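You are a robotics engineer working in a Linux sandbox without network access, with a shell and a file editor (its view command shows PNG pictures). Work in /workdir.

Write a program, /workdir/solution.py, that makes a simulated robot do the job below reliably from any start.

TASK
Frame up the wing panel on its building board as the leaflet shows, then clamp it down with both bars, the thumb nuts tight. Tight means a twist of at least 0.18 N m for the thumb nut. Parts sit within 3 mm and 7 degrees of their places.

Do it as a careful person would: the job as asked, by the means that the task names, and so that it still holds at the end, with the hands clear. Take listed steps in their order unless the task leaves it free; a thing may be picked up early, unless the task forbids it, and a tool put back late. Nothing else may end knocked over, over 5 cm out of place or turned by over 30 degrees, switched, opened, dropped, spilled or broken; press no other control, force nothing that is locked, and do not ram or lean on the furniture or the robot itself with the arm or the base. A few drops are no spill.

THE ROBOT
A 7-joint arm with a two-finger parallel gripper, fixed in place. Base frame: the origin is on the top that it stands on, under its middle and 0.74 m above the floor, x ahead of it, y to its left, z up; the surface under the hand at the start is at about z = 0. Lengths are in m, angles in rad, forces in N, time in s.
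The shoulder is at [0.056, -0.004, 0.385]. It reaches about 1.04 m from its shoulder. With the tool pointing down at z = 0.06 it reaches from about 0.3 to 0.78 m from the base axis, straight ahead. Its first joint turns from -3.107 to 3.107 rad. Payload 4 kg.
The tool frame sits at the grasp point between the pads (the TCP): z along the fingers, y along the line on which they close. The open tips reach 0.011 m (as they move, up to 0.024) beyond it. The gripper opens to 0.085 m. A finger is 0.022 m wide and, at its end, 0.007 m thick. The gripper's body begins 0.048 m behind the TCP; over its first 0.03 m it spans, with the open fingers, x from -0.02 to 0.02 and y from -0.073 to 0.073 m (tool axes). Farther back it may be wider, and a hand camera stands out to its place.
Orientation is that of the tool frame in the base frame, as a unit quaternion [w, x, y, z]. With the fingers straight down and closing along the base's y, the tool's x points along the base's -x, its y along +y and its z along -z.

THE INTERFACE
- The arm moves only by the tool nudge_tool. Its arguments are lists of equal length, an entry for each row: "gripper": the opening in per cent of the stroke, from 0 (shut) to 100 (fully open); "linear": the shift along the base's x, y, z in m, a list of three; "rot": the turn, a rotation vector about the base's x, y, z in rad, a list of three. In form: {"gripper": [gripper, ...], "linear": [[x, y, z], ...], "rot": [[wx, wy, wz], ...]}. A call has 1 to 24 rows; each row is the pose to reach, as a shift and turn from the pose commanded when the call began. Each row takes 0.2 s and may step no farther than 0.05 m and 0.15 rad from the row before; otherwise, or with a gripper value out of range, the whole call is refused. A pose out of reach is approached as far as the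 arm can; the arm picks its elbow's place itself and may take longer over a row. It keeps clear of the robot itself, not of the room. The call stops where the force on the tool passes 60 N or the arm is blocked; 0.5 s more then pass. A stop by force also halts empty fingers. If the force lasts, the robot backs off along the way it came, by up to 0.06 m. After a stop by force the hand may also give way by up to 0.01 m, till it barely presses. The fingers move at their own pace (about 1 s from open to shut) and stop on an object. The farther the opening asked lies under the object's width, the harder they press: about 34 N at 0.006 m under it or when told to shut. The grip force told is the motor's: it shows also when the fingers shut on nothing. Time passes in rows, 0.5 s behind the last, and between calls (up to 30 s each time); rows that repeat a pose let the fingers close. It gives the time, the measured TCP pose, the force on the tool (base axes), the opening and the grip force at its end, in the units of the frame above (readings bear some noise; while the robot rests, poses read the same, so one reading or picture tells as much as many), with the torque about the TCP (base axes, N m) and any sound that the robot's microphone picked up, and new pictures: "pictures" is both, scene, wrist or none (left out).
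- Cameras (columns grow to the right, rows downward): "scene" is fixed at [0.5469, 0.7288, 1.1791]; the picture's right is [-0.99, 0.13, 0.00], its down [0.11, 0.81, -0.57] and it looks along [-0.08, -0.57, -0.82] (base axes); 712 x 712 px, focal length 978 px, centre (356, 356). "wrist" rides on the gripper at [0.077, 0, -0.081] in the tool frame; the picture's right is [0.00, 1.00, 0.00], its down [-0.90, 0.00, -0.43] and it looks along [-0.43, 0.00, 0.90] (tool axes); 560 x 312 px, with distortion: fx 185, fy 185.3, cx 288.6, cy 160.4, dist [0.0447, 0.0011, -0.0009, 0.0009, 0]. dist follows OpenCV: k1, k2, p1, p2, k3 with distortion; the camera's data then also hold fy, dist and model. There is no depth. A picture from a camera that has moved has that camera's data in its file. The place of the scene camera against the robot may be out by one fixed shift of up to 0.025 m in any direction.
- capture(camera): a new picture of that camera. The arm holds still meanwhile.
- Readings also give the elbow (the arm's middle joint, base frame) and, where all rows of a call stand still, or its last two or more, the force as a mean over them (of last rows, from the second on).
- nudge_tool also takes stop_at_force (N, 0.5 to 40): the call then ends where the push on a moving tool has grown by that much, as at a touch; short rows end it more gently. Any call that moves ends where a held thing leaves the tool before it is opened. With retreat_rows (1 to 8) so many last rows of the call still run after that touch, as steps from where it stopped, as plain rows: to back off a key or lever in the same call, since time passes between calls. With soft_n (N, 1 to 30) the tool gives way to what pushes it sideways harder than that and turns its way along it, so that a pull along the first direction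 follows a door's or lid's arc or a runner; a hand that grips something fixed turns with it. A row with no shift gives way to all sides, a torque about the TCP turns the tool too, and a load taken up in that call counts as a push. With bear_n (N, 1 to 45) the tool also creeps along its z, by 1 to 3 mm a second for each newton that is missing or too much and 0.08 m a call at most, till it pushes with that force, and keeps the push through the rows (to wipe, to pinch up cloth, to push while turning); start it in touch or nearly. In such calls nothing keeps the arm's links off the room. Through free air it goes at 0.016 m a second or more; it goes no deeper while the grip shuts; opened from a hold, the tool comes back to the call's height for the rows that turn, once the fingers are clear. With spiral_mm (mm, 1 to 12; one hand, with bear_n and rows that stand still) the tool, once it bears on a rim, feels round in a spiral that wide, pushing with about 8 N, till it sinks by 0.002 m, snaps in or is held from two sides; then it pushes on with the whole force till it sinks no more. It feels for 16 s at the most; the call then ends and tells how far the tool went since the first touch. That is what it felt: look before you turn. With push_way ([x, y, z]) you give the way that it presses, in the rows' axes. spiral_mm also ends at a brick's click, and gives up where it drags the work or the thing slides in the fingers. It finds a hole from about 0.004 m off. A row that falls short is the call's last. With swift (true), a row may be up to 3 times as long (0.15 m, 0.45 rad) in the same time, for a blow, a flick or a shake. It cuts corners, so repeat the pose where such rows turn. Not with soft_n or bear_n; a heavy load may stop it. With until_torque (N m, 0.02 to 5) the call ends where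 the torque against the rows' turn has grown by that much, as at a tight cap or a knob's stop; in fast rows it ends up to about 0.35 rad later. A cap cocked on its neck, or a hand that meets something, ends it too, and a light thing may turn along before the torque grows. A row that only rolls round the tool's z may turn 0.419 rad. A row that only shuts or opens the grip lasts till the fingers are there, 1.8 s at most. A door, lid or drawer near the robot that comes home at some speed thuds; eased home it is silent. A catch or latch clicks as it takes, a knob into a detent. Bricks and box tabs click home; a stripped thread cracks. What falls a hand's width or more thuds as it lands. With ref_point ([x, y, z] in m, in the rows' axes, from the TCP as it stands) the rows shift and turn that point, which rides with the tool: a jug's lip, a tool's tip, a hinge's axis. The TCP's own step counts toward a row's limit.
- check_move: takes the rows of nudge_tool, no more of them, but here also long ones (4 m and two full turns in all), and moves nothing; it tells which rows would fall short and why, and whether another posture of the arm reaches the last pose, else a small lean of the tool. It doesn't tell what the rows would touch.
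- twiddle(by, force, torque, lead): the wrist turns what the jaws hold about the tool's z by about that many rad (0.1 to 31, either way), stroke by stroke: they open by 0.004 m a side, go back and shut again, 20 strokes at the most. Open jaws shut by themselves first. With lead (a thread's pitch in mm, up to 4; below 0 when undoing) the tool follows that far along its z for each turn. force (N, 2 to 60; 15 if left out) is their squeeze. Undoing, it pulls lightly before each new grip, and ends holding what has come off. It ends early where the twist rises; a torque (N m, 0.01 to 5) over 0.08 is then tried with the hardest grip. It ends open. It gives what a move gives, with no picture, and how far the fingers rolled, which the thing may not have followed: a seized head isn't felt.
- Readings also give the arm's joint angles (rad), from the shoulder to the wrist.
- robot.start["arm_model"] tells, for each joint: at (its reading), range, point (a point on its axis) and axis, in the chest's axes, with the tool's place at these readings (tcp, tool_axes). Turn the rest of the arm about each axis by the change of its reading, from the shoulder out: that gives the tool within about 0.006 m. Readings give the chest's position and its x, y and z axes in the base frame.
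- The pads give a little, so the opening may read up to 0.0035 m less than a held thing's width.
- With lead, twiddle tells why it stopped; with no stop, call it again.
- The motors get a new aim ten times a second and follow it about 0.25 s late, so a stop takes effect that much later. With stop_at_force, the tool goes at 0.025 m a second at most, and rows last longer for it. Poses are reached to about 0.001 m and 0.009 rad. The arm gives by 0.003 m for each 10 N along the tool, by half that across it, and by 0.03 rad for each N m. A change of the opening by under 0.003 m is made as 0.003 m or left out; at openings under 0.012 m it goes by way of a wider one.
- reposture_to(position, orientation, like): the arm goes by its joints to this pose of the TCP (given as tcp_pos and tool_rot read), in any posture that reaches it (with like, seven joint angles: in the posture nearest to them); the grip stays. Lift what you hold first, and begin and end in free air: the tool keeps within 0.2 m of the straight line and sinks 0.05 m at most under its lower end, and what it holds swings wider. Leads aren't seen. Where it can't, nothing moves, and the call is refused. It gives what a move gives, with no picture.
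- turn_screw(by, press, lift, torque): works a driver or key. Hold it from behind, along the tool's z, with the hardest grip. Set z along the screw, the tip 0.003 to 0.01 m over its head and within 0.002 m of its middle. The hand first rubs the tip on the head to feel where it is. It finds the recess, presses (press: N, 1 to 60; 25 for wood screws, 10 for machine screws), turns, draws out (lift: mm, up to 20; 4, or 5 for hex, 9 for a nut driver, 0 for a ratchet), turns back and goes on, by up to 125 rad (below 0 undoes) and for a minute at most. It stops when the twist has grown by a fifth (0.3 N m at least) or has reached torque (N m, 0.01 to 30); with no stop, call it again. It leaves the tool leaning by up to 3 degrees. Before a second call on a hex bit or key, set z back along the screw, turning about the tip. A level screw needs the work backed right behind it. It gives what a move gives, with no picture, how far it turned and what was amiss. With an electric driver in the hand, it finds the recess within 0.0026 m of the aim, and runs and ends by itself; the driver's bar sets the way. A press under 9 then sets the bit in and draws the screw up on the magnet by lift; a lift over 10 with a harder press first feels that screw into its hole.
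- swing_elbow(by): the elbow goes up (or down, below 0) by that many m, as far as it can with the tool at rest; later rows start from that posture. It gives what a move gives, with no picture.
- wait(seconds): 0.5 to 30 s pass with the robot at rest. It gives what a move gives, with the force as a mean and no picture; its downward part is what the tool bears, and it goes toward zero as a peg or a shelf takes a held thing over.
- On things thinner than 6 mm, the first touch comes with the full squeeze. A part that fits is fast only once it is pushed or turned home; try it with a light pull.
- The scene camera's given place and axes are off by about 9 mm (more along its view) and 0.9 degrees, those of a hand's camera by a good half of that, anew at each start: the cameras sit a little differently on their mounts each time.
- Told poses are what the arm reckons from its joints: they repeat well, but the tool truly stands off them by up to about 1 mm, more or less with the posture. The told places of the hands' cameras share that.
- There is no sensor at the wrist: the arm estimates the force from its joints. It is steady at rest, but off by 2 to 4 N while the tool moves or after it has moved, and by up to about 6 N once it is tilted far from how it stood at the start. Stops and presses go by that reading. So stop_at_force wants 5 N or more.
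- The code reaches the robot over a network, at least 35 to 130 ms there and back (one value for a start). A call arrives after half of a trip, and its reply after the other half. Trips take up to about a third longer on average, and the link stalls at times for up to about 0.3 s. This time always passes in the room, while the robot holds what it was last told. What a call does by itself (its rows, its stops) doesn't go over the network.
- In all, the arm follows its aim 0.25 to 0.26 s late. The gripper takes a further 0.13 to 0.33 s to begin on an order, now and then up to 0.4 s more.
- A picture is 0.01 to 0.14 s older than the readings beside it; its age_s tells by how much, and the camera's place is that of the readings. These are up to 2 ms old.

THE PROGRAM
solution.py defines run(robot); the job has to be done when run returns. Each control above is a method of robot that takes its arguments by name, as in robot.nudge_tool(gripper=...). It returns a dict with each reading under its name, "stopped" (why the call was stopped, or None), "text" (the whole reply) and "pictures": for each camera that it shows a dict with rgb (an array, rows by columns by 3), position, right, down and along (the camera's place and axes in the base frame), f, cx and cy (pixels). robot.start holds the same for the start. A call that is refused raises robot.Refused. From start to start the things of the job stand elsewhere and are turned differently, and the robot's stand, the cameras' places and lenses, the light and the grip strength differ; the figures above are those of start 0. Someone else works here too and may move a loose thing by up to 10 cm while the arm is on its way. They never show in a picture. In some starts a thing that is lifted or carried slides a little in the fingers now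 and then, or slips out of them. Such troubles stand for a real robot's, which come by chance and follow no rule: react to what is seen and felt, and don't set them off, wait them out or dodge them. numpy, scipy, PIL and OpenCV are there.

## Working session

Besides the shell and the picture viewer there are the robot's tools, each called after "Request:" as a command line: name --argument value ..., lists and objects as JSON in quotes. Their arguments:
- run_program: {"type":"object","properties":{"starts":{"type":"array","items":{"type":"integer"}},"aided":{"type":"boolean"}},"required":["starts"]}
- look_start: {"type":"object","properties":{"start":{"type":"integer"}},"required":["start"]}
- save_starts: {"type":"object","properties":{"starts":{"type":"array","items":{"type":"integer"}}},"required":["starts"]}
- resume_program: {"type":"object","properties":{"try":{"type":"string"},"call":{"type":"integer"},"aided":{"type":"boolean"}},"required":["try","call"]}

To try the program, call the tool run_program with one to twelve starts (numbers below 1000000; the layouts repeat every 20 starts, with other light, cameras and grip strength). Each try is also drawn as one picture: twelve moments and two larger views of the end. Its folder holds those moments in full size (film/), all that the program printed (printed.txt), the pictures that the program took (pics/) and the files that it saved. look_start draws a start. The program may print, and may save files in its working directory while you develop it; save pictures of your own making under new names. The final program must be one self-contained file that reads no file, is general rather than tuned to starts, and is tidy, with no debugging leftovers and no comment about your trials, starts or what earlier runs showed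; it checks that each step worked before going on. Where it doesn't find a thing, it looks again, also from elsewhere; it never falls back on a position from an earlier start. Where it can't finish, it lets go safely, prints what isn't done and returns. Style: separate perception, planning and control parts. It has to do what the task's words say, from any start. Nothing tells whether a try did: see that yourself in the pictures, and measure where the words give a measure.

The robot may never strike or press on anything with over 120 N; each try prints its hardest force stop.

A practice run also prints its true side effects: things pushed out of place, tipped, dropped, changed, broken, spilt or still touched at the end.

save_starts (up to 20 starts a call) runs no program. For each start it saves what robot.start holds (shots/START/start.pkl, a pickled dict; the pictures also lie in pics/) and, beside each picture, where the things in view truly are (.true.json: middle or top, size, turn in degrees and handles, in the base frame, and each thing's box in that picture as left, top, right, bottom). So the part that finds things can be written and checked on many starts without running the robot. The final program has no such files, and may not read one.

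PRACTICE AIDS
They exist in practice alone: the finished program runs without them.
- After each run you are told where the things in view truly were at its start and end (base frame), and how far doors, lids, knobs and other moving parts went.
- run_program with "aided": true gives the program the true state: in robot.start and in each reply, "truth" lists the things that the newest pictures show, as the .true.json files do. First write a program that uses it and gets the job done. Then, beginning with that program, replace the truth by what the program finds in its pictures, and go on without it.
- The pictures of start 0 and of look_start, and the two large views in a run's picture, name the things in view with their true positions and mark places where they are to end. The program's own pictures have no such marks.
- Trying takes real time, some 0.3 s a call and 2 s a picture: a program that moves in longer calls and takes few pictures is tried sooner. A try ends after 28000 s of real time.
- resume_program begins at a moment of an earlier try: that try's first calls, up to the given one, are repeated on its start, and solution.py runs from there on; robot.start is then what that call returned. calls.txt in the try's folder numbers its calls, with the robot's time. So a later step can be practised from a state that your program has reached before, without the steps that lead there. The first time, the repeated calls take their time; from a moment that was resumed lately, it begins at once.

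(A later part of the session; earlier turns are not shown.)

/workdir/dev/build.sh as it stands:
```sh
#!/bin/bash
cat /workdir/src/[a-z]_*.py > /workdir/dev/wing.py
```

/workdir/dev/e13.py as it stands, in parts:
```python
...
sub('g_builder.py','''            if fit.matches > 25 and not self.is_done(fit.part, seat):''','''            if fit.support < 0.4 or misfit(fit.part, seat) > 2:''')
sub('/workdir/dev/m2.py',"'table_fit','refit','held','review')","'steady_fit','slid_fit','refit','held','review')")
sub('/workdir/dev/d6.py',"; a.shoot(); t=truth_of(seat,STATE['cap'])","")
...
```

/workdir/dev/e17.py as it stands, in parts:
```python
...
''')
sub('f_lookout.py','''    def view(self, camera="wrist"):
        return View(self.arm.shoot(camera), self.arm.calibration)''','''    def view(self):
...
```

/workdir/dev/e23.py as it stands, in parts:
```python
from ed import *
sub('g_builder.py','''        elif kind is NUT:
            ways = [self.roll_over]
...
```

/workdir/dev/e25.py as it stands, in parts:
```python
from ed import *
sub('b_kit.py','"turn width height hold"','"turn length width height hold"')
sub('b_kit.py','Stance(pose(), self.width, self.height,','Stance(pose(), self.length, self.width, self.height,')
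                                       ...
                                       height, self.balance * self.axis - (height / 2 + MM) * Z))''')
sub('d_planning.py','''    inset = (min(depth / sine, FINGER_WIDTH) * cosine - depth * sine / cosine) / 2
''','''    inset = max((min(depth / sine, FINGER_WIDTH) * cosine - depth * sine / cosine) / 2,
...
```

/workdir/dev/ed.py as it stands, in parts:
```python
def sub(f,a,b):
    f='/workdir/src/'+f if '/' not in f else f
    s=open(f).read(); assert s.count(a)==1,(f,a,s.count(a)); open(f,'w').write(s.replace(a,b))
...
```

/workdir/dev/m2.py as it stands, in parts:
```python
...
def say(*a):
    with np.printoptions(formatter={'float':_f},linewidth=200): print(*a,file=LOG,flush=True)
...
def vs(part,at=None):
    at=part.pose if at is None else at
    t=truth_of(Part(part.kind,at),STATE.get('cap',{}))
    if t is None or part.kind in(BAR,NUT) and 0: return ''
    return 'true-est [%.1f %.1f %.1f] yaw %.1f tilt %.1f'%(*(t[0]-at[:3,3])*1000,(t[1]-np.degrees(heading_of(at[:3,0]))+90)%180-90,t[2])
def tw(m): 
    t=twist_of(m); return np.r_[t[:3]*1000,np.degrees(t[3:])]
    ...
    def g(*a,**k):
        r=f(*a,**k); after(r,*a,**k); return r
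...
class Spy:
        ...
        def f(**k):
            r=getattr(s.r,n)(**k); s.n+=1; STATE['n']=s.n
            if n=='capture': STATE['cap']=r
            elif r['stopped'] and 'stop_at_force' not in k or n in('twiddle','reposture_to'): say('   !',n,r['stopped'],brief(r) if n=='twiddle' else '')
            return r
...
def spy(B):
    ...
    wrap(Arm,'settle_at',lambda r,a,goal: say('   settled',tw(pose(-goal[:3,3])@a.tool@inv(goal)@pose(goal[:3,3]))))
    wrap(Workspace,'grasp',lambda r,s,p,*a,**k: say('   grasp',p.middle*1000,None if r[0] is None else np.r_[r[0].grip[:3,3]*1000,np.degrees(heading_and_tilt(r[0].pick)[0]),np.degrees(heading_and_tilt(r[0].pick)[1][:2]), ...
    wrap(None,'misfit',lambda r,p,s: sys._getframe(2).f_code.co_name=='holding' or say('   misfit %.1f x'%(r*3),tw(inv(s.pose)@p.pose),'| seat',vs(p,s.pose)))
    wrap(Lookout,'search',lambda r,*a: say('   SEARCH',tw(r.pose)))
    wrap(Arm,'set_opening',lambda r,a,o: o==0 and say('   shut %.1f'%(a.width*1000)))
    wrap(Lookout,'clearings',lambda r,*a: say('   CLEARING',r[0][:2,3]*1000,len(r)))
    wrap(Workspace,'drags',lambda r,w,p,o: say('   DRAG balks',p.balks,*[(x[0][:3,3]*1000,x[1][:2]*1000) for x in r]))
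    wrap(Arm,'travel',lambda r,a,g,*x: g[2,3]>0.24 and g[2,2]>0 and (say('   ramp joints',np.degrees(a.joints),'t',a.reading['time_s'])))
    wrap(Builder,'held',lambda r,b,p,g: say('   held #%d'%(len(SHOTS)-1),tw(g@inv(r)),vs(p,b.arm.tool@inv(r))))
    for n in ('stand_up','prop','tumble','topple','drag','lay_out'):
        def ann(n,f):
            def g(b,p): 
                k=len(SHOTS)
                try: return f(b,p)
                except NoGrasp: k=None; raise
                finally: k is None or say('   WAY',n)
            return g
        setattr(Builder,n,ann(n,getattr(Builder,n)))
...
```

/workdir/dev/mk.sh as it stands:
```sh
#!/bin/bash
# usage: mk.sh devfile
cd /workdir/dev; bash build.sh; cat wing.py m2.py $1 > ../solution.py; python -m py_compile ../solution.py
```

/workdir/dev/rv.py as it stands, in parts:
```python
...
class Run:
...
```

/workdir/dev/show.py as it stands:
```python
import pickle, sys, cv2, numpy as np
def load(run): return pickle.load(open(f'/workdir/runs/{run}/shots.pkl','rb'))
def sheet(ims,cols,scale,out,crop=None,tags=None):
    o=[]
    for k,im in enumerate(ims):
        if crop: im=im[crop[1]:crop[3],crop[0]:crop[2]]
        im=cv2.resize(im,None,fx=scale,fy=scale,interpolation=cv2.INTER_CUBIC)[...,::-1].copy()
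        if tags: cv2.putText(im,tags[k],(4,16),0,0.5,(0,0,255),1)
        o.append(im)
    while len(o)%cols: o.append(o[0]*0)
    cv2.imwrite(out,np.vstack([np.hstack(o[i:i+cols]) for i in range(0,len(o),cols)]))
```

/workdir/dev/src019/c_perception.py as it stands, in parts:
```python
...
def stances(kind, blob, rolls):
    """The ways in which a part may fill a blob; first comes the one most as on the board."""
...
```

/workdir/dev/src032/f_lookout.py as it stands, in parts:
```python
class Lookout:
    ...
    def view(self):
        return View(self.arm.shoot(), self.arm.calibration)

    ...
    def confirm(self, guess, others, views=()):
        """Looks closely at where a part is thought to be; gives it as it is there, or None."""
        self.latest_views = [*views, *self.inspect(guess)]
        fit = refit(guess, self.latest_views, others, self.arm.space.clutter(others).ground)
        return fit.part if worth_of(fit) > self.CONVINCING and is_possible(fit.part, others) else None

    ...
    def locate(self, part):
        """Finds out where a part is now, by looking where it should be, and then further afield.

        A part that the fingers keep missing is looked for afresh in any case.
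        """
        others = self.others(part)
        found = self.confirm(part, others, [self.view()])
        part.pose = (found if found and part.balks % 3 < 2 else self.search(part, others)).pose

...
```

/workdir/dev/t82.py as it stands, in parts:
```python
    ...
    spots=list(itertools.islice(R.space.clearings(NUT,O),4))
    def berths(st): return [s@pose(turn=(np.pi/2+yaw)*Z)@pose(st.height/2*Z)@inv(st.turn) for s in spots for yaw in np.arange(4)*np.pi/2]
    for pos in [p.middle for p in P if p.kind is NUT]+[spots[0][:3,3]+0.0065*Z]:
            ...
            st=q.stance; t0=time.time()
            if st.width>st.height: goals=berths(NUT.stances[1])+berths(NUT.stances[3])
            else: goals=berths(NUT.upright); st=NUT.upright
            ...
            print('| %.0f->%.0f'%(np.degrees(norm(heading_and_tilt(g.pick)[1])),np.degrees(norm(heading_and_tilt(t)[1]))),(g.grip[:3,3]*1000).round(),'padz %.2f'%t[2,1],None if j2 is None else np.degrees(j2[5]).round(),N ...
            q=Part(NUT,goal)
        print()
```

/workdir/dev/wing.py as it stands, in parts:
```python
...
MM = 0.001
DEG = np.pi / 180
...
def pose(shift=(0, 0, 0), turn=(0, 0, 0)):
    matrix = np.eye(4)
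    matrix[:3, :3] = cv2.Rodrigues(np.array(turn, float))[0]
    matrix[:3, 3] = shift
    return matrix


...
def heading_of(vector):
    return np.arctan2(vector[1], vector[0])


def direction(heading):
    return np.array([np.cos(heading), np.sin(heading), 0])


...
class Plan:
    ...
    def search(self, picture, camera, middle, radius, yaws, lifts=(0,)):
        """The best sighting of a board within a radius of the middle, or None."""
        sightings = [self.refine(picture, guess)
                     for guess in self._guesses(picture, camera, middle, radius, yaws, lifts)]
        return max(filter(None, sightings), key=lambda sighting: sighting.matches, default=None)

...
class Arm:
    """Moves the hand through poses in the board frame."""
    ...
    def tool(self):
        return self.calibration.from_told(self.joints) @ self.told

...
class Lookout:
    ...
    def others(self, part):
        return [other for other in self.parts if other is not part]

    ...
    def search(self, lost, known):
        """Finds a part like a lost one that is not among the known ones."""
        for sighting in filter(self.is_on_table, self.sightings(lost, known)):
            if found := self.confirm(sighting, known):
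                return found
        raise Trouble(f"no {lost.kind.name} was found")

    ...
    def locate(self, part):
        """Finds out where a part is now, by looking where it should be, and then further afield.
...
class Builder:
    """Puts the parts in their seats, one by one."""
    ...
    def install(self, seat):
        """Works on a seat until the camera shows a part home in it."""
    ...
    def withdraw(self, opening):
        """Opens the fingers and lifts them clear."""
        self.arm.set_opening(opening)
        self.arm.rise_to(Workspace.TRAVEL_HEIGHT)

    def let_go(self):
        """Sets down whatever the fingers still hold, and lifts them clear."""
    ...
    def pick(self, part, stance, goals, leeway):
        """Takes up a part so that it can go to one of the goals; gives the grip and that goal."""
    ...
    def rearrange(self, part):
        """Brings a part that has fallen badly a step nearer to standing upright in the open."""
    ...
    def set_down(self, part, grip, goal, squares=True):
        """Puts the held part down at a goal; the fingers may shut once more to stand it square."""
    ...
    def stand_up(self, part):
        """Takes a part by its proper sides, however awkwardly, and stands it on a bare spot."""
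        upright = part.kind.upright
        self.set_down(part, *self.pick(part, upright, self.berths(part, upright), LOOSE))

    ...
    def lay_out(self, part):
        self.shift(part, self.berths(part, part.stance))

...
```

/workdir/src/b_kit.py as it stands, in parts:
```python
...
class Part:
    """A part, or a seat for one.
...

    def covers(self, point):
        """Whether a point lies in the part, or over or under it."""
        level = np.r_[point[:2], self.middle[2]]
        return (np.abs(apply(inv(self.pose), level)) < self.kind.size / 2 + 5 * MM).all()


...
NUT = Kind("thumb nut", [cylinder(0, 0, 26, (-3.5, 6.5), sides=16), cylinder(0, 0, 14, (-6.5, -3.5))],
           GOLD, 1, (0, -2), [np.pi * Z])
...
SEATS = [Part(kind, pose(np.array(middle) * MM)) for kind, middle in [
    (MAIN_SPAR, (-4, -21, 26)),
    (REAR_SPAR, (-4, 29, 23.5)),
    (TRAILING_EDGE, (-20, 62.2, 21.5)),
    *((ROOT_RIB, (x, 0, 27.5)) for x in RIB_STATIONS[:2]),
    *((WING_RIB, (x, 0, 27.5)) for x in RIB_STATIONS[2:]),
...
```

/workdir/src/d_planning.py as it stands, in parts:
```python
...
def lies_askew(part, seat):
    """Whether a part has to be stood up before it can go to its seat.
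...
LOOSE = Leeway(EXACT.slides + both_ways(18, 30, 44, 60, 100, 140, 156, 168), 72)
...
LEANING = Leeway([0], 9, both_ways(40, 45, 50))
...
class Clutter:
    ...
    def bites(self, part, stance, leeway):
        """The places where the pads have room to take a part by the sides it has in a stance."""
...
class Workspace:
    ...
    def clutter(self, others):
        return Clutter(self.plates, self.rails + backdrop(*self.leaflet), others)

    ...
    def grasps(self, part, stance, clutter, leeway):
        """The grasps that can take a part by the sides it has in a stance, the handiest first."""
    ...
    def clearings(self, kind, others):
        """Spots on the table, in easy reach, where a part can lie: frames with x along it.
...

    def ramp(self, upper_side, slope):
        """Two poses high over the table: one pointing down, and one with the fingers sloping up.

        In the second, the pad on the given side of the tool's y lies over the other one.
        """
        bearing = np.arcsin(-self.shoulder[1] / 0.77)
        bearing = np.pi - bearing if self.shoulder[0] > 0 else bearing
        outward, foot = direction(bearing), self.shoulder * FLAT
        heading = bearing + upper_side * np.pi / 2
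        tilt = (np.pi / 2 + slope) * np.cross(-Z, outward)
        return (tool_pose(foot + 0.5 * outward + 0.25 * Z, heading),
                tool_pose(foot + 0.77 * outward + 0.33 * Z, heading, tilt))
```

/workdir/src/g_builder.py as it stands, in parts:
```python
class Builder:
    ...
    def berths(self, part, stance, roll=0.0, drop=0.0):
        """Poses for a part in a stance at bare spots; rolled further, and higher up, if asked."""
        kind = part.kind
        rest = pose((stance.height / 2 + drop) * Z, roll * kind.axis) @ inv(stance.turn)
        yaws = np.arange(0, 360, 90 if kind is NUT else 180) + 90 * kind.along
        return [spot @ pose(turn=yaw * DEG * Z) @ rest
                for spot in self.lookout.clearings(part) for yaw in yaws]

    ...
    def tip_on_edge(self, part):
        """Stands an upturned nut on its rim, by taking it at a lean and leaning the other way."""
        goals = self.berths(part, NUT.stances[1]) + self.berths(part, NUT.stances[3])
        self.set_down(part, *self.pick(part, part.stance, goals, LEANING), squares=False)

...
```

```bash
cd /workdir/dev; cat > t84.py <<'EOF'
from rv import *
for n in ('023_start2','023_start3','019_start17'):
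  R=Run(n); O=[Part(s.kind,s.pose) for s in SEATS[:18]]
  spots=list(itertools.islice(R.space.clearings(NUT,O),12))
  cl=R.space.clutter(O); print(n,R.space.shoulder,R.space.leaflet)
  for s in spots:
    out=[]
    for yaw in np.arange(8)*np.pi/4:
        st=NUT.stances[1]; q=Part(NUT,s@pose(turn=(np.pi/2+yaw)*Z)@pose(st.height/2*Z)@inv(st.turn))
        b=list(cl.bites(q,NUT.upright,LOOSE)); gs=list(R.space.grasps(q,NUT.upright,cl,LOOSE))
        out.append((len(b),len(gs)))
    print('  ',s[:2,3],out)
EOF
python t84.py
```

```text
023_start2 [ 0.33 -0.22  0.38] (np.float64(0.28), np.float64(0.21200000000000038))
   [-0.12 -0.17] [(2, 4), (2, 4), (2, 18), (2, 18), (2, 0), (2, 8), (2, 0), (2, 0)]
   [0.44 0.22] [(2, 0), (2, 0), (2, 14), (2, 14), (2, 0), (2, 18), (2, 18), (2, 4)]
   [-0.12 -0.13] [(2, 3), (2, 4), (2, 18), (2, 18), (2, 0), (2, 1), (0, 0), (0, 0)]
   [0.47 0.22] [(2, 0), (2, 0), (2, 12), (2, 14), (2, 0), (2, 18), (2, 18), (2, 4)]
   [0.4  0.22] [(2, 0), (2, 0), (2, 14), (2, 13), (2, 0), (2, 18), (2, 18), (2, 2)]
   [0.16 0.18] [(2, 0), (2, 2), (2, 12), (2, 0), (2, 0), (2, 14), (2, 13), (2, 0)]
   [0.47 0.18] [(2, 0), (2, 0), (2, 14), (2, 14), (2, 0), (2, 18), (2, 18), (2, 4)]
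   [-0.09 -0.13] [(0, 0), (2, 4), (2, 18), (2, 18), (2, 0), (2, 2), (0, 0), (2, 0)]
   [-0.09 -0.17] [(2, 4), (2, 4), (2, 18), (2, 18), (2, 0), (2, 8), (2, 4), (2, 0)]
   [-0.16 -0.17] [(2, 0), (2, 4), (2, 18), (2, 18), (2, 0), (2, 8), (2, 0), (2, 0)]
   [0.44 0.18] [(2, 0), (2, 0), (2, 14), (2, 14), (2, 0), (2, 18), (2, 18), (2, 4)]
   [-0.16 -0.13] [(2, 0), (2, 4), (2, 18), (2, 18), (2, 1), (0, 0), (0, 0), (0, 0)]
023_start3 [ 0.17 -0.2   0.38] (np.float64(0.278), np.float64(0.2180000000000004))
   [-0.26 -0.06] [(2, 2), (2, 4), (2, 18), (2, 18), (0, 0), (2, 0), (0, 0), (2, 0)]
   [-0.26 -0.1 ] [(2, 4), (2, 4), (2, 18), (2, 18), (2, 0), (2, 0), (2, 3), (2, 2)]
   [0.44 0.15] [(2, 4), (2, 0), (2, 8), (2, 12), (2, 0), (2, 18), (2, 18), (2, 4)]
   [0.47 0.15] [(2, 2), (2, 0), (2, 11), (2, 14), (2, 0), (2, 18), (2, 18), (2, 4)]
   [0.47 0.11] [(2, 4), (2, 4), (2, 14), (2, 14), (2, 0), (2, 18), (2, 18), (2, 4)]
   [-0.26 -0.13] [(2, 4), (2, 4), (2, 18), (2, 11), (2, 0), (2, 0), (2, 9), (2, 0)]
   [-0.3  -0.17] [(2, 2), (2, 4), (2, 18), (2, 18), (2, 0), (2, 13), (2, 18), (2, 4)]
   [0.44 0.18] [(2, 0), (2, 0), (2, 0), (2, 13), (2, 0), (2, 18), (2, 18), (2, 4)]
   [-0.26 -0.17] [(2, 4), (2, 4), (2, 18), (2, 4), (2, 0), (2, 8), (2, 18), (2, 4)]
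   [-0.3  -0.13] [(2, 2), (2, 4), (2, 18), (2, 18), (2, 0), (2, 7), (2, 13), (2, 0)]
   [-0.3 -0.1] [(2, 1), (2, 4), (2, 18), (2, 18), (2, 0), (2, 0), (2, 8), (2, 2)]
   [-0.3  -0.06] [(2, 0), (2, 4), (2, 18), (2, 18), (2, 0), (2, 0), (2, 12), (2, 0)]
019_start17 [-0.39 -0.22  0.38] (np.float64(0.28600000000000003), np.float64(0.19400000000000037))
   [ 0.05 -0.13] [(0, 0), (1, 0), (0, 0), (2, 1), (2, 0), (2, 18), (2, 18), (2, 4)]
   [-0.19  0.18] [(2, 0), (2, 0), (2, 12), (2, 13), (2, 0), (2, 0), (2, 4), (2, 2)]
   [ 0.05 -0.17] [(2, 4), (2, 0), (2, 4), (2, 8), (2, 0), (2, 18), (2, 18), (2, 4)]
   [-0.19  0.22] [(0, 0), (1, 0), (2, 2), (2, 13), (2, 0), (2, 3), (2, 14), (2, 0)]
   [ 0.09 -0.17] [(2, 0), (2, 0), (2, 0), (2, 8), (2, 0), (2, 18), (2, 18), (2, 4)]
   [ 0.02 -0.13] [(2, 0), (2, 0), (2, 0), (2, 2), (2, 0), (2, 18), (2, 18), (2, 4)]
   [ 0.09 -0.13] [(2, 0), (0, 0), (0, 0), (1, 0), (2, 0), (2, 18), (2, 18), (2, 4)]
   [-0.19  0.15] [(2, 0), (2, 0), (2, 10), (2, 14), (1, 0), (1, 0), (1, 0), (2, 2)]
   [ 0.02 -0.17] [(2, 4), (2, 0), (2, 4), (2, 8), (2, 0), (2, 18), (2, 18), (2, 4)]
   [ 0.12 -0.17] [(2, 0), (2, 2), (2, 0), (2, 8), (2, 7), (2, 18), (2, 18), (2, 6)]
   [-0.02 -0.13] [(2, 0), (2, 0), (2, 0), (2, 1), (2, 0), (2, 18), (2, 18), (2, 4)]
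   [ 0.12 -0.13] [(2, 0), (2, 0), (0, 0), (0, 0), (2, 8), (2, 18), (2, 18), (2, 6)]
```

```bash
cd /workdir/dev; cat > e26.py <<'EOF'
from ed import *
sub('g_builder.py','''        goals = self.berths(part, NUT.stances[1]) + self.berths(part, NUT.stances[3])
        self.set_down''','''        goals = self.arm.space.rim_stands(self.berths(part, NUT.stances[1]), self.lookout.others(part))
        self.set_down''')
sub('g_builder.py','90 if kind is NUT else 180','45 if kind is NUT else 180')
sub('d_planning.py','''    def ramp(self''','''    def rim_stands(self, berths, others):
        """Of the poses for a nut on its rim, a few from which it can be stood up; at any spin."""
        clutter = self.clutter(others)
        handy = sorted(berths, key=lambda berth: -len(list(
            self.grasps(Part(NUT, berth), NUT.upright, clutter, LEANING))))
        return [berth @ pose(turn=spin * DEG * Z) for berth in handy[:6] for spin in range(0, 360, 30)]

    def ramp(self''')
EOF
python e26.py; bash build.sh
python - <<'EOF'
s=open('/workdir/dev/t82.py').read()
s=s.replace("np.arange(4)*np.pi/2","np.arange(8)*np.pi/4").replace("goals=berths(NUT.stances[1])+berths(NUT.stances[3])","goals=R.space.rim_stands(berths(NUT.stances[1]),O)")
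open('/workdir/dev/t82.py','w').write(s)
EOF
python t82.py
```

```text
023_0 [0.34 0.18 0.01] | 40->50 [  5.  -9. -18.] padz 0.00 70.0 48.0 z 0.10 True 0.9s | 50->40 [ 5. -9. 19.] padz 0.00 48.0 6.0 z 0.10 True 0.1s 
023_0 [0.28 0.39 0.01] none 1.0s
023_0 [0.44 0.18 0.01] | 40->50 [ -5.  -9. -18.] padz -0.00 90.0 48.0 z 0.10 True 1.1s | 50->40 [-5. -9. 19.] padz 0.00 48.0 24.0 z 0.10 True 0.1s 
023_1 [0.25 0.31 0.01] | 50->40 [-11.   6. -16.] padz 0.00 9.0 78.0 z 0.10 True 1.3s | 52->37 [-9.  5. 19.] padz 0.00 -12.0 81.0 z 0.10 True 0.2s 
023_1 [0.26 0.26 0.01] | 50->40 [  6. -11. -16.] padz -0.00 -57.0 78.0 z 0.10 True 1.5s | 52->37 [ 5. -9. 19.] padz 0.00 -12.0 5.0 z 0.10 True 0.2s 
023_1 [0.44 0.18 0.01] | 50->40 [ -6.  11. -16.] padz -0.00 -49.0 78.0 z 0.10 True 2.0s | 52->37 [-5.  9. 19.] padz 0.00 -12.0 63.0 z 0.10 True 0.2s 
023_2 [0.41 0.01 0.01] | 40->50 [ -9.   5. -18.] padz -0.00 53.0 49.0 z 0.10 True 0.9s | 52->37 [-9.  5. 19.] padz 0.00 51.0 80.0 z 0.10 True 0.1s 
023_2 [0.15 0.11 0.01] none 0.9s
023_2 [-0.12 -0.17  0.01] | 40->50 [  9.   5. -18.] padz 0.00 91.0 49.0 z 0.10 True 1.0s | 52->37 [ 9.  5. 19.] padz 0.00 51.0 -36.0 z 0.10 True 0.1s 
023_3 [0.27 0.31 0.01] | 50->40 [ -6. -11. -17.] padz 0.00 41.0 76.0 z 0.10 True 1.6s | 55->35 [-5. -9. 19.] padz 0.00 -11.0 60.0 z 0.10 True 0.1s 
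023_3 [0.45 0.15 0.01] | 50->40 [  0. -12. -16.] padz -0.00 -39.0 76.0 z 0.10 True 2.3s | 55->55 [  0. -10.  19.] padz -0.00 -11.0 54.0 z 0.10 True 1.1s 
023_3 [-0.26 -0.06  0.01] | 50->40 [ -6.  11. -16.] padz -0.00 -27.0 76.0 z 0.10 True 2.2s | 55->35 [-5.  9. 19.] padz 0.00 -11.0 60.0 z 0.10 True 0.1s 
022_5 [0.41 0.01 0.01] | 40->50 [  9.  -5. -18.] padz -0.00 56.0 49.0 z 0.10 True 0.9s | 52->37 [ 9. -5. 19.] padz 0.00 51.0 5.0 z 0.10 True 0.1s 
022_5 [0.4  0.19 0.01] | 40->50 [  0.  11. -18.] padz 0.00 68.0 49.0 z 0.10 True 0.8s | 52->37 [-0. 10. 19.] padz 0.00 51.0 37.0 z 0.10 True 0.1s 
022_5 [0.16 0.22 0.01] | 40->50 [  0. -11. -18.] padz -0.00 54.0 49.0 z 0.10 True 1.0s | 52->52 [  0. -10.  19.] padz -0.00 51.0 51.0 z 0.10 True 0.8s 
022_13 [0.43 0.03 0.01] | 40->50 [ -9.   5. -18.] padz -0.00 78.0 49.0 z 0.10 True 0.8s | 55->35 [-9.  5. 19.] padz 0.00 54.0 76.0 z 0.10 True 0.1s 
022_13 [ 0.37 -0.06  0.01] | 40->50 [  0. -11. -18.] padz -0.00 61.0 49.0 z 0.10 True 0.8s | 55->55 [  0. -10.  19.] padz -0.00 54.0 54.0 z 0.10 True 0.9s 
022_13 [-0.3  -0.06  0.01] | 40->50 [-11.   0. -18.] padz -0.00 91.0 49.0 z 0.10 True 0.8s | 55->35 [-10.  -0.  19.] padz 0.00 54.0 82.0 z 0.10 True 0.1s 
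019_17 [0.33 0.3  0.01] | 50->40 [ 11.   6. -17.] padz 0.00 -4.0 77.0 z 0.10 True 1.0s | 50->40 [ 9.  5. 19.] padz 0.00 -14.0 -38.0 z 0.10 True 0.1s 
019_17 [ 0.44 -0.01  0.01] | 50->40 [ -6. -11. -16.] padz 0.00 -11.0 77.0 z 0.10 True 1.4s | 50->40 [-5. -9. 19.] padz 0.00 -14.0 6.0 z 0.10 True 0.2s 
019_17 [ 0.05 -0.13  0.01] | 50->40 [ 11.  -6. -16.] padz 0.00 -38.0 77.0 z 0.10 True 2.0s | 50->40 [ 9. -5. 19.] padz 0.00 -14.0 6.0 z 0.10 True 0.2s 
019_18 [0.46 0.04 0.01] | 50->40 [-11.  -6. -16.] padz 0.00 -10.0 78.0 z 0.10 True 2.0s | 52->37 [-9. -5. 19.] padz 0.00 -12.0 51.0 z 0.10 True 0.2s 
019_18 [0.26 0.33 0.01] | 50->40 [ -6.  11. -16.] padz -0.00 50.0 78.0 z 0.10 True 1.2s | 52->37 [-5.  9. 19.] padz 0.00 -12.0 63.0 z 0.10 True 0.1s 
019_18 [0.44 0.18 0.01] | 50->40 [ -0.  12. -16.] padz 0.00 -47.0 78.0 z 0.10 True 1.9s | 52->37 [-0. 10. 19.] padz 0.00 -12.0 38.0 z 0.10 True 0.1s 
```

```bash
cd /workdir; sed -n '/^def rest_fit/,/^def find_kit/p' src/c_perception.py; grep -n "^def \|^class " src/c_perception.py src/a_geometry.py
```

```text
def rest_fit(guess, views, others, play):
    """Fits a part that lies within some play of a guess, and as squarely as the views allow."""
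    kind, at = guess.kind, guess.pose
    spread = np.r_[[play] * 3, [play / max(kind.length / 2, 0.04)] * 3]
    spread[3 + kind.along] = 3 * DEG
    fits = [fit_part(guess, views, others, spread)]
    for axis in (kind.along, kind.across):
        lean = wrapped(4 * np.arctan2(at[2, (axis + 1) % 3], at[2, (axis + 2) % 3])) / 4
        if abs(lean) > 15 * DEG or abs(at[2, axis]) > 0.9:
            break
        at = at @ pose(turn=-lean * np.eye(3)[axis])
        spread[3 + axis] = 0.01 * DEG
        fits.append(fit_part(Part(kind, at), views, others, spread))
    return max(zip(fits, (0, 0.12, 0.17)), key=lambda pair: pair[0].support + pair[1])[0]


def best_views(part, views, count):
    """The views that show the most of a part, and show it largest."""
    points = apply(part.pose, part.kind.points[::3])

    def worth(view):
        pixels, within = view.project(points)
        columns, rows = pixels[within].astype(int).T
        return (~view.hand_mask[rows, columns] / norm(points[within] - view.eye, axis=1) ** 2).sum()

    return sorted(views, key=worth, reverse=True)[:count]


def lay_flat(views, images, grid):
    """Each view's image on a level grid of points; blank (NaN) where it has no steep look at them."""
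    coarse, flats = grid[::4, ::4], []
    for view, image in zip(views, images):
        pixels, within = view.project(coarse)
        pixels[~within | (unit(view.eye - coarse)[..., 2] < 0.55)] = np.nan
        pixels = cv2.warpAffine(np.float32(pixels), np.diag([4.0, 4, 0])[:2], grid.shape[1::-1],
                                borderValue=(np.nan,) * 2)
        flats.append(np.where(np.isnan(pixels[..., 0]), np.nan, rectify(image, pixels)))
    return np.array(flats)


def consensus(flats, share):
    """The value that all but a share of the flats reach; blank where under two have one."""
    count = np.isfinite(flats).sum(axis=0)
    level = np.take_along_axis(np.sort(flats, axis=0), np.int32(count * share)[None], axis=0)[0]
    return np.where(count >= 2, level, np.nan)


def painted(views, paint, known, grid, heights):
    """How strongly most views show a paint on a grid at each height; blank (NaN) where hidden."""
    images = [view.without(view.paints[paint], BROWN_PATCHES + solids_of(known)) for view in views]
    return np.array([consensus(lay_flat(views, images, grid + height * Z), 0.25)
                     for height in heights])


Blob = namedtuple("Blob", "middle axis length width")


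def find_blobs(views, paint, middle, half_size):
    """Level patches of a paint, at the heights where parts are laid out."""
    step, heights = 1.5 * MM, np.arange(6, 27, 4) * MM
    grid, blobs = ground_grid(middle, half_size, step), []
    for height, level in zip(heights, painted(views, paint, [], grid, heights)):
        for least in (0.035, 0.07, 0.14):
            contours, _ = cv2.findContours(np.uint8(level > least), cv2.RETR_EXTERNAL,
                                           cv2.CHAIN_APPROX_NONE)
            for centre, sides, angle in map(cv2.minAreaRect, contours):
                blobs.append(Blob(grid[0, 0] + (*np.multiply(centre, step), height),
                                  direction((angle + 90 * (sides[1] > sides[0])) * DEG),
                                  (max(sides) + 1) * step, (min(sides) + 1) * step))
    return [blob for blob in blobs if blob.length > 0.015]


class Streaks:
    """Finds straight runs of a kind's paint and length, even if they slope or are partly hidden."""

    CELL, STEP = np.array([2, 2, 4]) * MM, 3 * MM

    def __init__(self, kind, views, known, middle, half_size):
        self.kind, grid = kind, ground_grid(middle, half_size, self.CELL[0])
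        self.corner = grid[0, 0] + self.CELL[2] / 2 * Z
        paint = painted(views, kind.paint, known, grid, self.corner[2] + self.CELL[2] * np.arange(15))
        size = int((max(kind.width, kind.height) + 16 * MM) / self.CELL[0])
        narrow = np.minimum(ndimage.white_tophat(np.fmax(paint, 0), (1, size, size)), 0.12)
        blur = (kind.width + kind.height) / 12 / self.CELL[0]
        self.evidence = ndimage.gaussian_filter(narrow - 0.012 * np.isfinite(paint), (0.6, blur, blur))
        self.axes = np.array([unit(direction(yaw) + rise * MM / max(kind.length, 0.1) * Z)
                              for yaw in np.arange(0, np.pi, 5 * MM / kind.length)
                              for rise in range(-48, 49, 8)])

    def through(self, seed):
        """The best run through a point: its mean evidence, and the blob that it makes."""
        count = int(self.kind.length / self.STEP)
        reach = np.arange(-count, count + 1) * self.STEP
        cells = (seed - self.corner + self.axes[:, None] * reach[:, None]) / self.CELL
        sums = ndimage.map_coordinates(self.evidence, cells.T[::-1], order=1, mode="grid-constant",
                                       cval=0).cumsum(axis=0)
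        runs = sums[count:] - sums[:-count]
        first, way = np.unravel_index(runs.argmax(), runs.shape)
        middle = seed + (reach[first] + (count + 1) * self.STEP / 2) * self.axes[way]
        return runs.max() / count, Blob(middle, self.axes[way], self.kind.length, self.kind.width)

    def near(self, spot):
        """The runs, with the plainest and the nearest to a spot first."""
        def nearness(points):
            return np.exp(-norm((points - spot) * FLAT, axis=-1) / 0.25)

        tops = self.evidence == np.maximum(ndimage.maximum_filter(self.evidence, (5, 7, 7)), 0.01)
        seeds = self.corner + np.argwhere(tops)[:, ::-1] * self.CELL
        seeds, runs = seeds[np.argsort(-self.evidence[tops] * nearness(seeds))], []
        while len(seeds) and len(runs) < 40:
            score, blob = self.through(seeds[0])
            runs.append((score * nearness(blob.middle), blob))
            offsets = (seeds - blob.middle) * FLAT
            seeds = seeds[(norm(np.cross(offsets, unit(blob.axis * FLAT)), axis=1) > 12 * MM)
                          | (norm(offsets, axis=1) > blob.length / 2 + 12 * MM)]
        return [blob for _, blob in sorted(runs, key=lambda run: -run[0])]


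def has_colour(kind, blob, views):
    """Whether a blob's hue, between yellow (0) and red (1), is that of a kind."""
    points = blob.middle + np.linspace(-0.4, 0.4, 25)[:, None] * blob.length * blob.axis
    colours = [np.zeros((1, 3))]
    for view in views:
        pixels, within = view.project(points)
        columns, rows = pixels[within & (unit(view.eye - points)[:, 2] > 0.8)].round().astype(int).T
        colours.append(view.rgb[rows, columns][view.paints["warm"][rows, columns] > 0.1])
    red, green, blue = np.concatenate(colours).sum(axis=0)
    return kind.redness[0] < (red - green) / (red - blue + 1e-9) < kind.redness[1]


def best_guess(kind, middle, axis, views, others, rolls=ROLLS, sway=SWAY):
    """The best fit of a part at any of the rolls, along an axis or (if clearly better) against it."""
    spread = [6 * MM] * 3 + [sway, sway, 4 * DEG]
    guesses, fits = [], []
    for roll, way in itertools.product(rolls, (1, -1)):
        guess = aligned(kind, middle, way * axis) @ pose(turn=roll * kind.axis)
        if not any(np.allclose(guess, old @ twin) for old in guesses for twin in kind.symmetries):
            guesses.append(guess)
            fit = fit_part(Part(kind, guess), views, others, spread)
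            fits.append((worth_of(fit) + 0.06 * way + 0.03 * (roll == 0), fit))
    return max(fits, key=lambda pair: pair[0])[1]


def fit_blob(kind, blob, likely_axis, views, others, **freedom):
    """The best fit of a part to a blob, in the views that show it best."""
    axis = blob.axis * (1 if blob.axis @ likely_axis > 0 else -1)
    nearest = best_views(Part(kind, aligned(kind, blob.middle, axis)), views, 7)
    return best_guess(kind, blob.middle, axis, nearest, others, **freedom)


def slid_fit(fit, views, others):
    """A long part's fit, moved along itself if that clearly suits its ends better."""
    kind = fit.part.kind
    rivals = [rest_fit(Part(kind, fit.part.pose @ pose(slide * MM * kind.axis)), views, others, 3 * MM)
              for slide in both_ways(*range(10, 61, 10))]
    return max([fit, *rivals], key=lambda rival: (
        rival.matches * (2 - 1 / max(rival.support, 0.1)) + 12 * (rival is fit)))


def refit(part, views, others, ground):
    """Fits a part about where it was thought to be, even if it has rolled over or slid there."""
    kind, fit = part.kind, rest_fit(part, views, others, 3 * MM)
    if kind.is_long and not is_over_board(fit.part.middle):
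        fit = slid_fit(fit, views, others)
    upright = fit.part.stance is kind.upright
    if fit.support < 0.8 or not upright:
        rivals = [best_guess(kind, fit.part.middle + 7 * MM * way, fit.part.axis, views, others)
                  for way in (0, fit.part.axis, -fit.part.axis, Z)]
        rival = rest_fit(max(rivals, key=worth_of).part, views, others, 2 * MM)
        fit = rival if worth_of(rival) > worth_of(fit) + 0.1 * upright else fit
    level = ground.top_at(fit.part.middle)
    lies_flat = fit.part.bottom < level + 2.5 * MM and abs(fit.part.axis[2]) * kind.length < 3 * MM
    if lies_flat or kind is NUT:
        rival = steady_fit(fit.part, level, views, others)
        enough = min(worth_of(fit) - 0.12, 0.72 if kind is NUT else 1)
        fit = rival if worth_of(rival) > enough else fit
    at = max((fit.part.pose @ twin for twin in kind.symmetries), key=lambda at: round(at[2, 2]))
    return fit._replace(part=Part(kind, at))


def identify(blobs, kind, views, known):
    """The upright parts of a kind that the blobs turn out to be."""
    fits, tried = [], []
    for blob in sorted(blobs, key=lambda blob: abs(blob.length - kind.length - 3 * MM)):
        sure = [fit.part for fit in fits if fit.support > 0.8]
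        if (abs(blob.length - kind.length) < 9 * MM + 0.01 * kind.length
                and -5 * MM < blob.width - kind.width < 13 * MM
                and sum(norm((blob.middle - other)[:2]) < 9 * MM for other in tried) < 5
                and not any(part.covers(blob.middle) for part in known + sure)
                and has_colour(kind, blob, views)):
            tried.append(blob.middle)
            fit = fit_blob(kind, blob, kind.axis, views, known + sure, rolls=[0], sway=2 * DEG)
            if fit.support > 0.55 and fit.matches > 30 and is_possible(fit.part, known):
                fits.append(fit)
    distinct = []
    for fit in sorted(fits, key=lambda fit: -fit.support):
        if not any(other.covers(fit.part.middle) for other in distinct):
            distinct.append(fit.part)
    return distinct


def find_kit(views, middle, half_size):
src/c_perception.py:9:def told_camera(picture):
src/c_perception.py:13:def project(picture, camera, points):
src/c_perception.py:28:def sample(image, pixels):
src/c_perception.py:32:def ground_grid(middle, half_size, step):
src/c_perception.py:37:def rectify(image, pixels):
src/c_perception.py:41:def peaks(profiles, offsets):
src/c_perception.py:51:def jacobian(function):
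src/c_perception.py:57:def robust_step(slopes, misses, scale, noise, prior_miss, prior_spread):
src/c_perception.py:68:class Plan:
src/c_perception.py:199:class Calibration:
src/c_perception.py:240:class View:
src/c_perception.py:286:class Surroundings:
src/c_perception.py:294:class Outline:
src/c_perception.py:348:def worth_of(fit):
src/c_perception.py:354:def is_possible(part, others):
src/c_perception.py:361:def fit_part(guess, views, others, spread, reaches=(6, 4, 2.5, 2.5), axes=np.eye(3), slide=0.0):
src/c_perception.py:382:def aligned(kind, middle, axis):
src/c_perception.py:388:def steady_fit(guess, level, views, others):
src/c_perception.py:399:def rest_fit(guess, views, others, play):
src/c_perception.py:415:def best_views(part, views, count):
src/c_perception.py:427:def lay_flat(views, images, grid):
src/c_perception.py:439:def consensus(flats, share):
src/c_perception.py:446:def painted(views, paint, known, grid, heights):
src/c_perception.py:456:def find_blobs(views, paint, middle, half_size):
src/c_perception.py:471:class Streaks:
src/c_perception.py:517:def has_colour(kind, blob, views):
src/c_perception.py:529:def best_guess(kind, middle, axis, views, others, rolls=ROLLS, sway=SWAY):
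src/c_perception.py:542:def fit_blob(kind, blob, likely_axis, views, others, **freedom):
src/c_perception.py:549:def slid_fit(fit, views, others):
src/c_perception.py:558:def refit(part, views, others, ground):
src/c_perception.py:579:def identify(blobs, kind, views, known):
src/c_perception.py:600:def find_kit(views, middle, half_size):
src/c_perception.py:611:def find_strays(lost, views, known, middle, half_size):
src/c_perception.py:621:def find_leaflet(views, beyond):
src/c_perception.py:635:def is_bare(views, spot, half_size):
src/a_geometry.py:26:class Trouble(Exception):
src/a_geometry.py:30:class Setback(Trouble):
src/a_geometry.py:38:def pose(shift=(0, 0, 0), turn=(0, 0, 0)):
src/a_geometry.py:45:def pose_from_axes(position, axes):
src/a_geometry.py:52:def turn_of(matrix):
src/a_geometry.py:56:def twist_of(matrix):
src/a_geometry.py:60:def twisted(twist):
src/a_geometry.py:64:def apply(matrix, points):
src/a_geometry.py:68:def raised(matrix, height):
src/a_geometry.py:72:def backed(tool, distance):
src/a_geometry.py:76:def moved_to(matrix, position):
src/a_geometry.py:80:def unit(vectors):
src/a_geometry.py:84:def wrapped(angle):
src/a_geometry.py:88:def both_ways(*amounts):
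src/a_geometry.py:92:def heading_of(vector):
src/a_geometry.py:96:def direction(heading):
src/a_geometry.py:100:def tool_pose(position, heading, tilt=(0, 0, 0)):
src/a_geometry.py:105:def heading_and_tilt(tool):
src/a_geometry.py:110:class Prism:
src/a_geometry.py:134:def box(xs, ys, zs):
src/a_geometry.py:138:def cylinder(x, y, diameter, zs, sides=8):
src/a_geometry.py:143:class Solids:
src/a_geometry.py:190:def placed(prisms, at=np.eye(4)):
```

```bash
cd /workdir; sed -n '340,398p;600,620p' src/c_perception.py
```

```text
        return np.clip(3 * (middle * change).sum(axis=1) / (norm(change, axis=1) ** 2 + 0.003), -0.5, 0.5)


Fit = namedtuple("Fit", "part support matches")
# How a fallen part may lie: its rolls about its long axis, and how far it may be off level.
ROLLS, SWAY = np.array([0, 90, -90, 45, -45, 135, -135, 180]) * DEG, 12 * DEG


def worth_of(fit):
    """A fit's support, discounted if it rests on few points or is sunk in the ground."""
    sunk = -GROUND.gap(fit.part.kind.prisms, fit.part.pose) / MM
    return fit.support * min(fit.matches / 25, 1) - 0.03 * max(sunk - 2, 0)


def is_possible(part, others):
    """Whether a part can lie so: neither within other things nor far from all of them."""
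    things = Solids(TABLE + BOARD + solids_of(others))
    spine = apply(part.pose, np.linspace(*part.kind.ends, 20))
    return things.contain(spine, MM / 2).mean() < 0.5 and things.gap(part.kind.prisms, part.pose) < 20 * MM


def fit_part(guess, views, others, spread, reaches=(6, 4, 2.5, 2.5), axes=np.eye(3), slide=0.0):
    """Moves a guessed part onto its edges in the views, by about the spread.

    The spread's shifts and turns go by the given axes in the part's frame. The search may begin at
    some slide along the part. The fit's support is the share of the outline that the views bear out.
    """
    surroundings = Surroundings(others, guess.kind.paint)
    spread, basis = np.r_[spread, [0.4] * len(views)], np.kron(np.eye(2), axes)
    at, swell = guess.pose @ pose(slide * guess.kind.axis), np.zeros(len(views))
    for reach in reaches:
        outlines = [Outline(view, Part(guess.kind, at), surroundings) for view in views]
        places, shown, slopes = map(np.concatenate, zip(*(o.measure(at, reach) for o in outlines)))
        which = np.repeat(np.eye(len(views)), [len(o.points) for o in outlines], axis=0)
        slopes, misses = np.hstack([slopes @ basis, which]), places - which @ swell
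        step, _ = robust_step(slopes[shown], misses[shown], 0.45 * reach, 0.8,
                              np.r_[twist_of(inv(at) @ guess.pose) @ basis, -swell], spread)
        at, swell = at @ twisted(basis @ step[:6]), swell + step[6:]
    good = shown & (np.abs(misses - slopes @ step) < 0.9)
    return Fit(Part(guess.kind, at), good.sum() / max(len(good), 1), good.sum())


def aligned(kind, middle, axis):
    """The pose of a part with its long axis in a direction, and with no roll about that."""
    return (pose(middle, (heading_of(axis) - heading_of(kind.axis)) * Z)
            @ pose(turn=np.arcsin(axis[2]) * np.cross(kind.axis, Z)))


def steady_fit(guess, level, views, others):
    """The best fit of a part that lies steady on a level top, about where the guess does."""
    kind, fits = guess.kind, []
    spread = [3 * MM, 3 * MM, 0.3 * MM, 0.01 * DEG, 0.01 * DEG, 2 * DEG]
    for rest, way in itertools.product(kind.rests(), (1, -1)):
        at = raised(aligned(kind, guess.middle * FLAT, way * guess.axis * FLAT) @ rest, level)
        fit = fit_part(Part(kind, at), views, others, spread, axes=rest[:3, :3].T)
        fits.append((worth_of(fit) + 0.025 * way, fit))
    return max(fits, key=lambda pair: pair[0])[1]


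def find_kit(views, middle, half_size):
    """The parts that the views show laid out in an area."""
    kinds = sorted(dict.fromkeys(seat.kind for seat in SEATS), key=lambda kind: -kind.length)
    found = []
    for paint in ("green", "warm"):
        blobs = find_blobs(views, paint, middle, half_size)
        for kind in kinds:
            found += identify(blobs, kind, views, found) if kind.paint == paint else []
    return found


def find_strays(lost, views, known, middle, half_size):
    """Parts like a lost one that the views show in an area, however they lie."""
    kind = lost.kind
    blobs = Streaks(kind, views, known, middle, half_size).near(lost.middle)
    for blob in itertools.islice((blob for blob in blobs if has_colour(kind, blob, views)), 8):
        fit = fit_blob(kind, blob, lost.axis, views, known)
        if fit.support > 0.45 and fit.matches > 20 and is_possible(fit.part, known):
            yield fit.part
```

```bash
cd /workdir/dev; cat > e27.py <<'EOF'
from ed import *
sub('b_kit.py','''    def covers(self, point):''','''    def level_axis(self):
        """Spins the frame of a tilted nut, which is round, until its long axis is level again."""
        if self.kind is NUT and abs(self.pose[2, 2]) < 0.9:
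            self.pose = self.pose @ pose(turn=heading_of(self.pose[2]) * Z)

    def covers(self, point):''')
sub('f_lookout.py','''        others = self.others(part)
        found = self.confirm(part, others, [self.view()])''','''        others = self.others(part)
        part.level_axis()
        found = self.confirm(part, others, [self.view()])''')
EOF
python e27.py; bash build.sh
sed -i 's/q=Part(NUT,goal)/q=Part(NUT,goal); q.level_axis()/' t82.py; python t82.py | cut -c1-200
python - <<'EOF'
s=open('/workdir/dev/m2.py').read()
s=s.replace("""say('   held #%d'%(len(SHOTS)-1),tw(g@inv(r)),vs(p,b.arm.tool@inv(r))))""","""say('   held #%d'%(len(SHOTS)-1),*(['NONE'] if r is None else [tw(g@inv(r)),vs(p,b.arm.tool@inv(r))])))""")
s=s.replace("'topple','drag','lay_out')","'topple','drag','lay_out','tip_on_edge')")
open('/workdir/dev/m2.py','w').write(s)
EOF
cat ev.py
```

```text
023_0 [0.34 0.18 0.01] | 40->50 [  5.   9. -18.] padz -0.00 79.0 48.0 z 0.10 True 0.9s | 50->40 [11.  0. 19.] padz 0.00 48.0 -15.0 z 0.10 True 0.1s 
023_0 [0.28 0.39 0.01] none 0.9s
023_0 [0.44 0.18 0.01] | 40->50 [ -5.   9. -18.] padz 0.00 90.0 48.0 z 0.10 True 0.9s | 50->40 [11.  0. 19.] padz 0.00 48.0 -15.0 z 0.10 True 0.1s 
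023_1 [0.25 0.31 0.01] | 50->40 [  6. -11. -16.] padz -0.00 18.0 78.0 z 0.10 True 1.2s | 52->37 [10.  0. 19.] padz 0.00 -12.0 -14.0 z 0.10 True 0.2s 
023_1 [0.26 0.26 0.01] | 50->40 [  6. -11. -16.] padz -0.00 -26.0 78.0 z 0.10 True 1.5s | 52->37 [10.  0. 19.] padz 0.00 -12.0 -14.0 z 0.10 True 0.2s 
023_1 [0.44 0.18 0.01] | 50->40 [  0. -12. -16.] padz -0.00 -22.0 78.0 z 0.10 True 1.9s | 52->37 [10.  0. 19.] padz 0.00 -12.0 -14.0 z 0.10 True 0.1s 
023_2 [0.41 0.01 0.01] | 40->50 [ 11.  -0. -18.] padz -0.00 53.0 49.0 z 0.10 True 0.8s | 52->37 [10.  0. 19.] padz 0.00 51.0 87.0 z 0.10 True 0.1s 
023_2 [0.15 0.11 0.01] none 0.9s
023_2 [-0.12 -0.17  0.01] | 40->50 [  5.   9. -18.] padz -0.00 91.0 49.0 z 0.10 True 0.8s | 52->37 [10.  0. 19.] padz 0.00 51.0 87.0 z 0.10 True 0.1s 
023_3 [0.27 0.31 0.01] | 50->40 [  6.  11. -17.] padz 0.00 52.0 76.0 z 0.10 True 1.3s | 55->35 [10.  0. 19.] padz 0.00 -11.0 69.0 z 0.10 True 0.1s 
023_3 [0.45 0.15 0.01] | 50->40 [-11.  -6. -16.] padz 0.00 -28.0 76.0 z 0.10 True 2.3s | 55->35 [10.  0. 19.] padz 0.00 -11.0 69.0 z 0.10 True 0.1s 
023_3 [-0.26 -0.06  0.01] | 50->40 [  6.  11. -16.] padz 0.00 -16.0 76.0 z 0.10 True 1.9s | 55->35 [10.  0. 19.] padz 0.00 -11.0 69.0 z 0.10 True 0.1s 
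022_5 [0.41 0.01 0.01] | 40->50 [  9.  -5. -18.] padz -0.00 57.0 49.0 z 0.10 True 0.8s | 52->37 [10.  0. 19.] padz 0.00 51.0 -14.0 z 0.10 True 0.1s 
022_5 [0.4  0.19 0.01] | 40->50 [  9.  -5. -18.] padz -0.00 75.0 49.0 z 0.10 True 0.9s | 52->37 [10.  0. 19.] padz 0.00 51.0 -14.0 z 0.10 True 0.1s 
022_5 [0.16 0.22 0.01] | 40->50 [ -5.  -9. -18.] padz -0.00 49.0 49.0 z 0.10 True 1.1s | 52->37 [10.  0. 19.] padz 0.00 51.0 -14.0 z 0.10 True 0.1s 
022_13 [0.43 0.03 0.01] | 40->50 [  9.  -5. -18.] padz -0.00 78.0 49.0 z 0.10 True 0.9s | 55->35 [10.  0. 19.] padz 0.00 54.0 35.0 z 0.10 True 0.1s 
022_13 [ 0.37 -0.06  0.01] | 40->50 [ -9.   5. -18.] padz -0.00 60.0 49.0 z 0.10 True 1.0s | 55->35 [10.  0. 19.] padz 0.00 54.0 35.0 z 0.10 True 0.1s 
022_13 [-0.3  -0.06  0.01] | 40->50 [  0.  11. -18.] padz 0.00 90.0 49.0 z 0.10 True 1.0s | 55->35 [10.  0. 19.] padz 0.00 54.0 35.0 z 0.10 True 0.1s 
019_17 [0.33 0.3  0.01] | 50->40 [-11.   6. -17.] padz 0.00 -2.0 77.0 z 0.10 True 1.2s | 50->40 [11.  0. 19.] padz 0.00 -14.0 -15.0 z 0.10 True 0.2s 
019_17 [ 0.44 -0.01  0.01] | 50->40 [ 11.   6. -16.] padz 0.00 -10.0 77.0 z 0.10 True 1.4s | 50->40 [11.  0. 19.] padz 0.00 -14.0 -15.0 z 0.10 True 0.1s 
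019_17 [ 0.05 -0.13  0.01] | 50->40 [ -6.  11. -16.] padz -0.00 -20.0 77.0 z 0.10 True 1.9s | 50->40 [11.  0. 19.] padz 0.00 -14.0 -15.0 z 0.10 True 0.2s 
019_18 [0.46 0.04 0.01] | 50->40 [ 11.  -6. -16.] padz 0.00 18.0 78.0 z 0.10 True 1.9s | 52->37 [10.  0. 19.] padz 0.00 -12.0 -14.0 z 0.10 True 0.2s 
019_18 [0.26 0.33 0.01] | 50->40 [ 11.  -6. -16.] padz 0.00 48.0 78.0 z 0.10 True 1.1s | 52->37 [10.  0. 19.] padz 0.00 -12.0 -14.0 z 0.10 True 0.2s 
019_18 [0.44 0.18 0.01] | 50->40 [-12.  -0. -16.] padz -0.00 -32.0 78.0 z 0.10 True 1.9s | 52->37 [10.  0. 19.] padz 0.00 -12.0 -14.0 z 0.10 True 0.2s 
import sys,re,glob
# one line for each step with a drop: what happened
for d in sorted(glob.glob('/workdir/runs/%s_start*'%sys.argv[1]),key=lambda s:int(s.split('start')[1])):
    if len(sys.argv)>2 and d.split('start')[1] not in sys.argv[2:]: continue
    L=open(d+'/log.txt').read().split('\n'); steps=[]
    for l in L:
        if re.match(r'\d+ \w',l): steps.append([l])
        elif steps: steps[-1].append(l)
    print('==',d.split('/')[-1],L[0][:8]); bad=0
    for s in steps:
        code=''
        for l in s:
            for k,c in (('SABOTAGE','S'),('left the tool','!'),('DROPPED the part is not','?'),('fell short','f'),('WAY stand','U'),('WAY prop','P'),('WAY tumble','R'),('WAY topple','T'),('WAY lay_out','L'),('DROPPED the fingers met','m'),('DROPPED the fingers did','w'),('DROPPED the fingers are','e'),('DROPPED it slid','x'),('SEARCH','s'),('DRAG','D'),('passed its limit','F'),('   grasp','g'),('   touch','.'),('GAVEUP','#')):
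                if k in l: code+=c
        if not re.fullmatch(r'g\.\.',code): print('  ',' '.join(s[0].split()[:-2]),code[:110])
        pass
```

```bash
cd /workdir/dev; sed -i "s/('WAY lay_out','L'),/('WAY lay_out','L'),('WAY tip_on','E'),('NONE','N'),/" ev.py
cat > d8.py <<'EOF'
RESUME=None
NUM=int(re.search(r'start(\d+)',os.getcwd()).group(1)); RUN=int(re.search(r'(\d+)_start',os.getcwd()).group(1))
def stance_no(p): return [s is p.stance for s in p.kind.stances].index(True)
def flips(B):
    a=B.arm; L=B.lookout
    for k in range(2):
        STATE['tag']=k; say(k,'nut','call',STATE.get('n'),'t',a.reading['time_s'])
        try:
            part=[p for p in L.parts if p.kind is NUT and p not in B.seated.values()][0]; B.seated[k]=part
            for attempt in range(5):
                try:
                    if stance_no(part)==2: break
                    if stance_no(part)==0:
                        goals=[g@pose(turn=s*DEG*Z) for g in B.berths(part,NUT.stances[1]) if any(a.space.grasps(Part(NUT,g),NUT.stances[2],a.space.clutter(L.others(part)),LEANING)) for s in range(0,360,30)]
                        try: B.set_down(part,*B.pick(part,NUT.upright,goals,LEANING),squares=False)
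                        except NoGrasp: B.lay_out(part)
                    else: B.set_down(part,*B.pick(part,NUT.stances[2],B.berths(part,NUT.stances[2]),LOOSE))
                except Setback: B.let_go()
                L.locate(part)
            say('   UPSET',stance_no(part))
            for attempt in range(7):
                if not lies_askew(part,SEATS[-1]): break
                try: B.rearrange(part)
                except Setback: B.let_go()
                L.locate(part)
            say('   END',stance_no(part))
        except (Trouble,a.robot.Refused) as e:
            say(''.join(traceback.format_tb(e.__traceback__)[-3:]),'GAVEUP',repr(e)); print('GAVE UP',STATE['tag'],repr(e)); B.withdraw(0.04)
def tips(B):
    for i in (0,1,5,11,12): B.install(SEATS[i])
    rng=np.random.default_rng(RUN*1000+NUM); f=Builder.lower; h=Builder.held; n=[0,0]
    def lower(b,tool,probes,*a):
        n[0]+=1
        if n[0]==1:
            off=rng.uniform(3,7)*MM*direction(rng.uniform(0,6.3)); say('   SABOTAGE',off*1000); tool=pose(off)@tool
        f(b,tool,probes,*a)
    def held(b,p,g):
        n[1]+=1; r=h(b,p,g)
        if n[1]==1+NUM%2 and k==0: say('   FORCED NONE'); return None
        return r
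    Builder.lower=lower; Builder.held=held; seat=SEATS[15]
    for k in range(2):
        n[:]=0,0
        try:
            B.install(seat); part=B.seated.pop(seat); say('   HOME')
            if k==0:
                B.stand_up(part); B.lookout.locate(part)
        except (Trouble,B.arm.robot.Refused) as e:
            say(''.join(traceback.format_tb(e.__traceback__)[-3:]),'GAVEUP',repr(e)); print('GAVE UP',STATE['tag'],repr(e)); return
def DEV(B,first):
    t0=time.time(); f=Arm._take
    def guard(*a):
        if time.time()-t0>1500: raise RuntimeError('wall clock')
        return f(*a)
    Arm._take=guard
    flips(B) if NUM<20 else tips(B)
EOF
bash mk.sh d8.py
```

```text
(no output)
```

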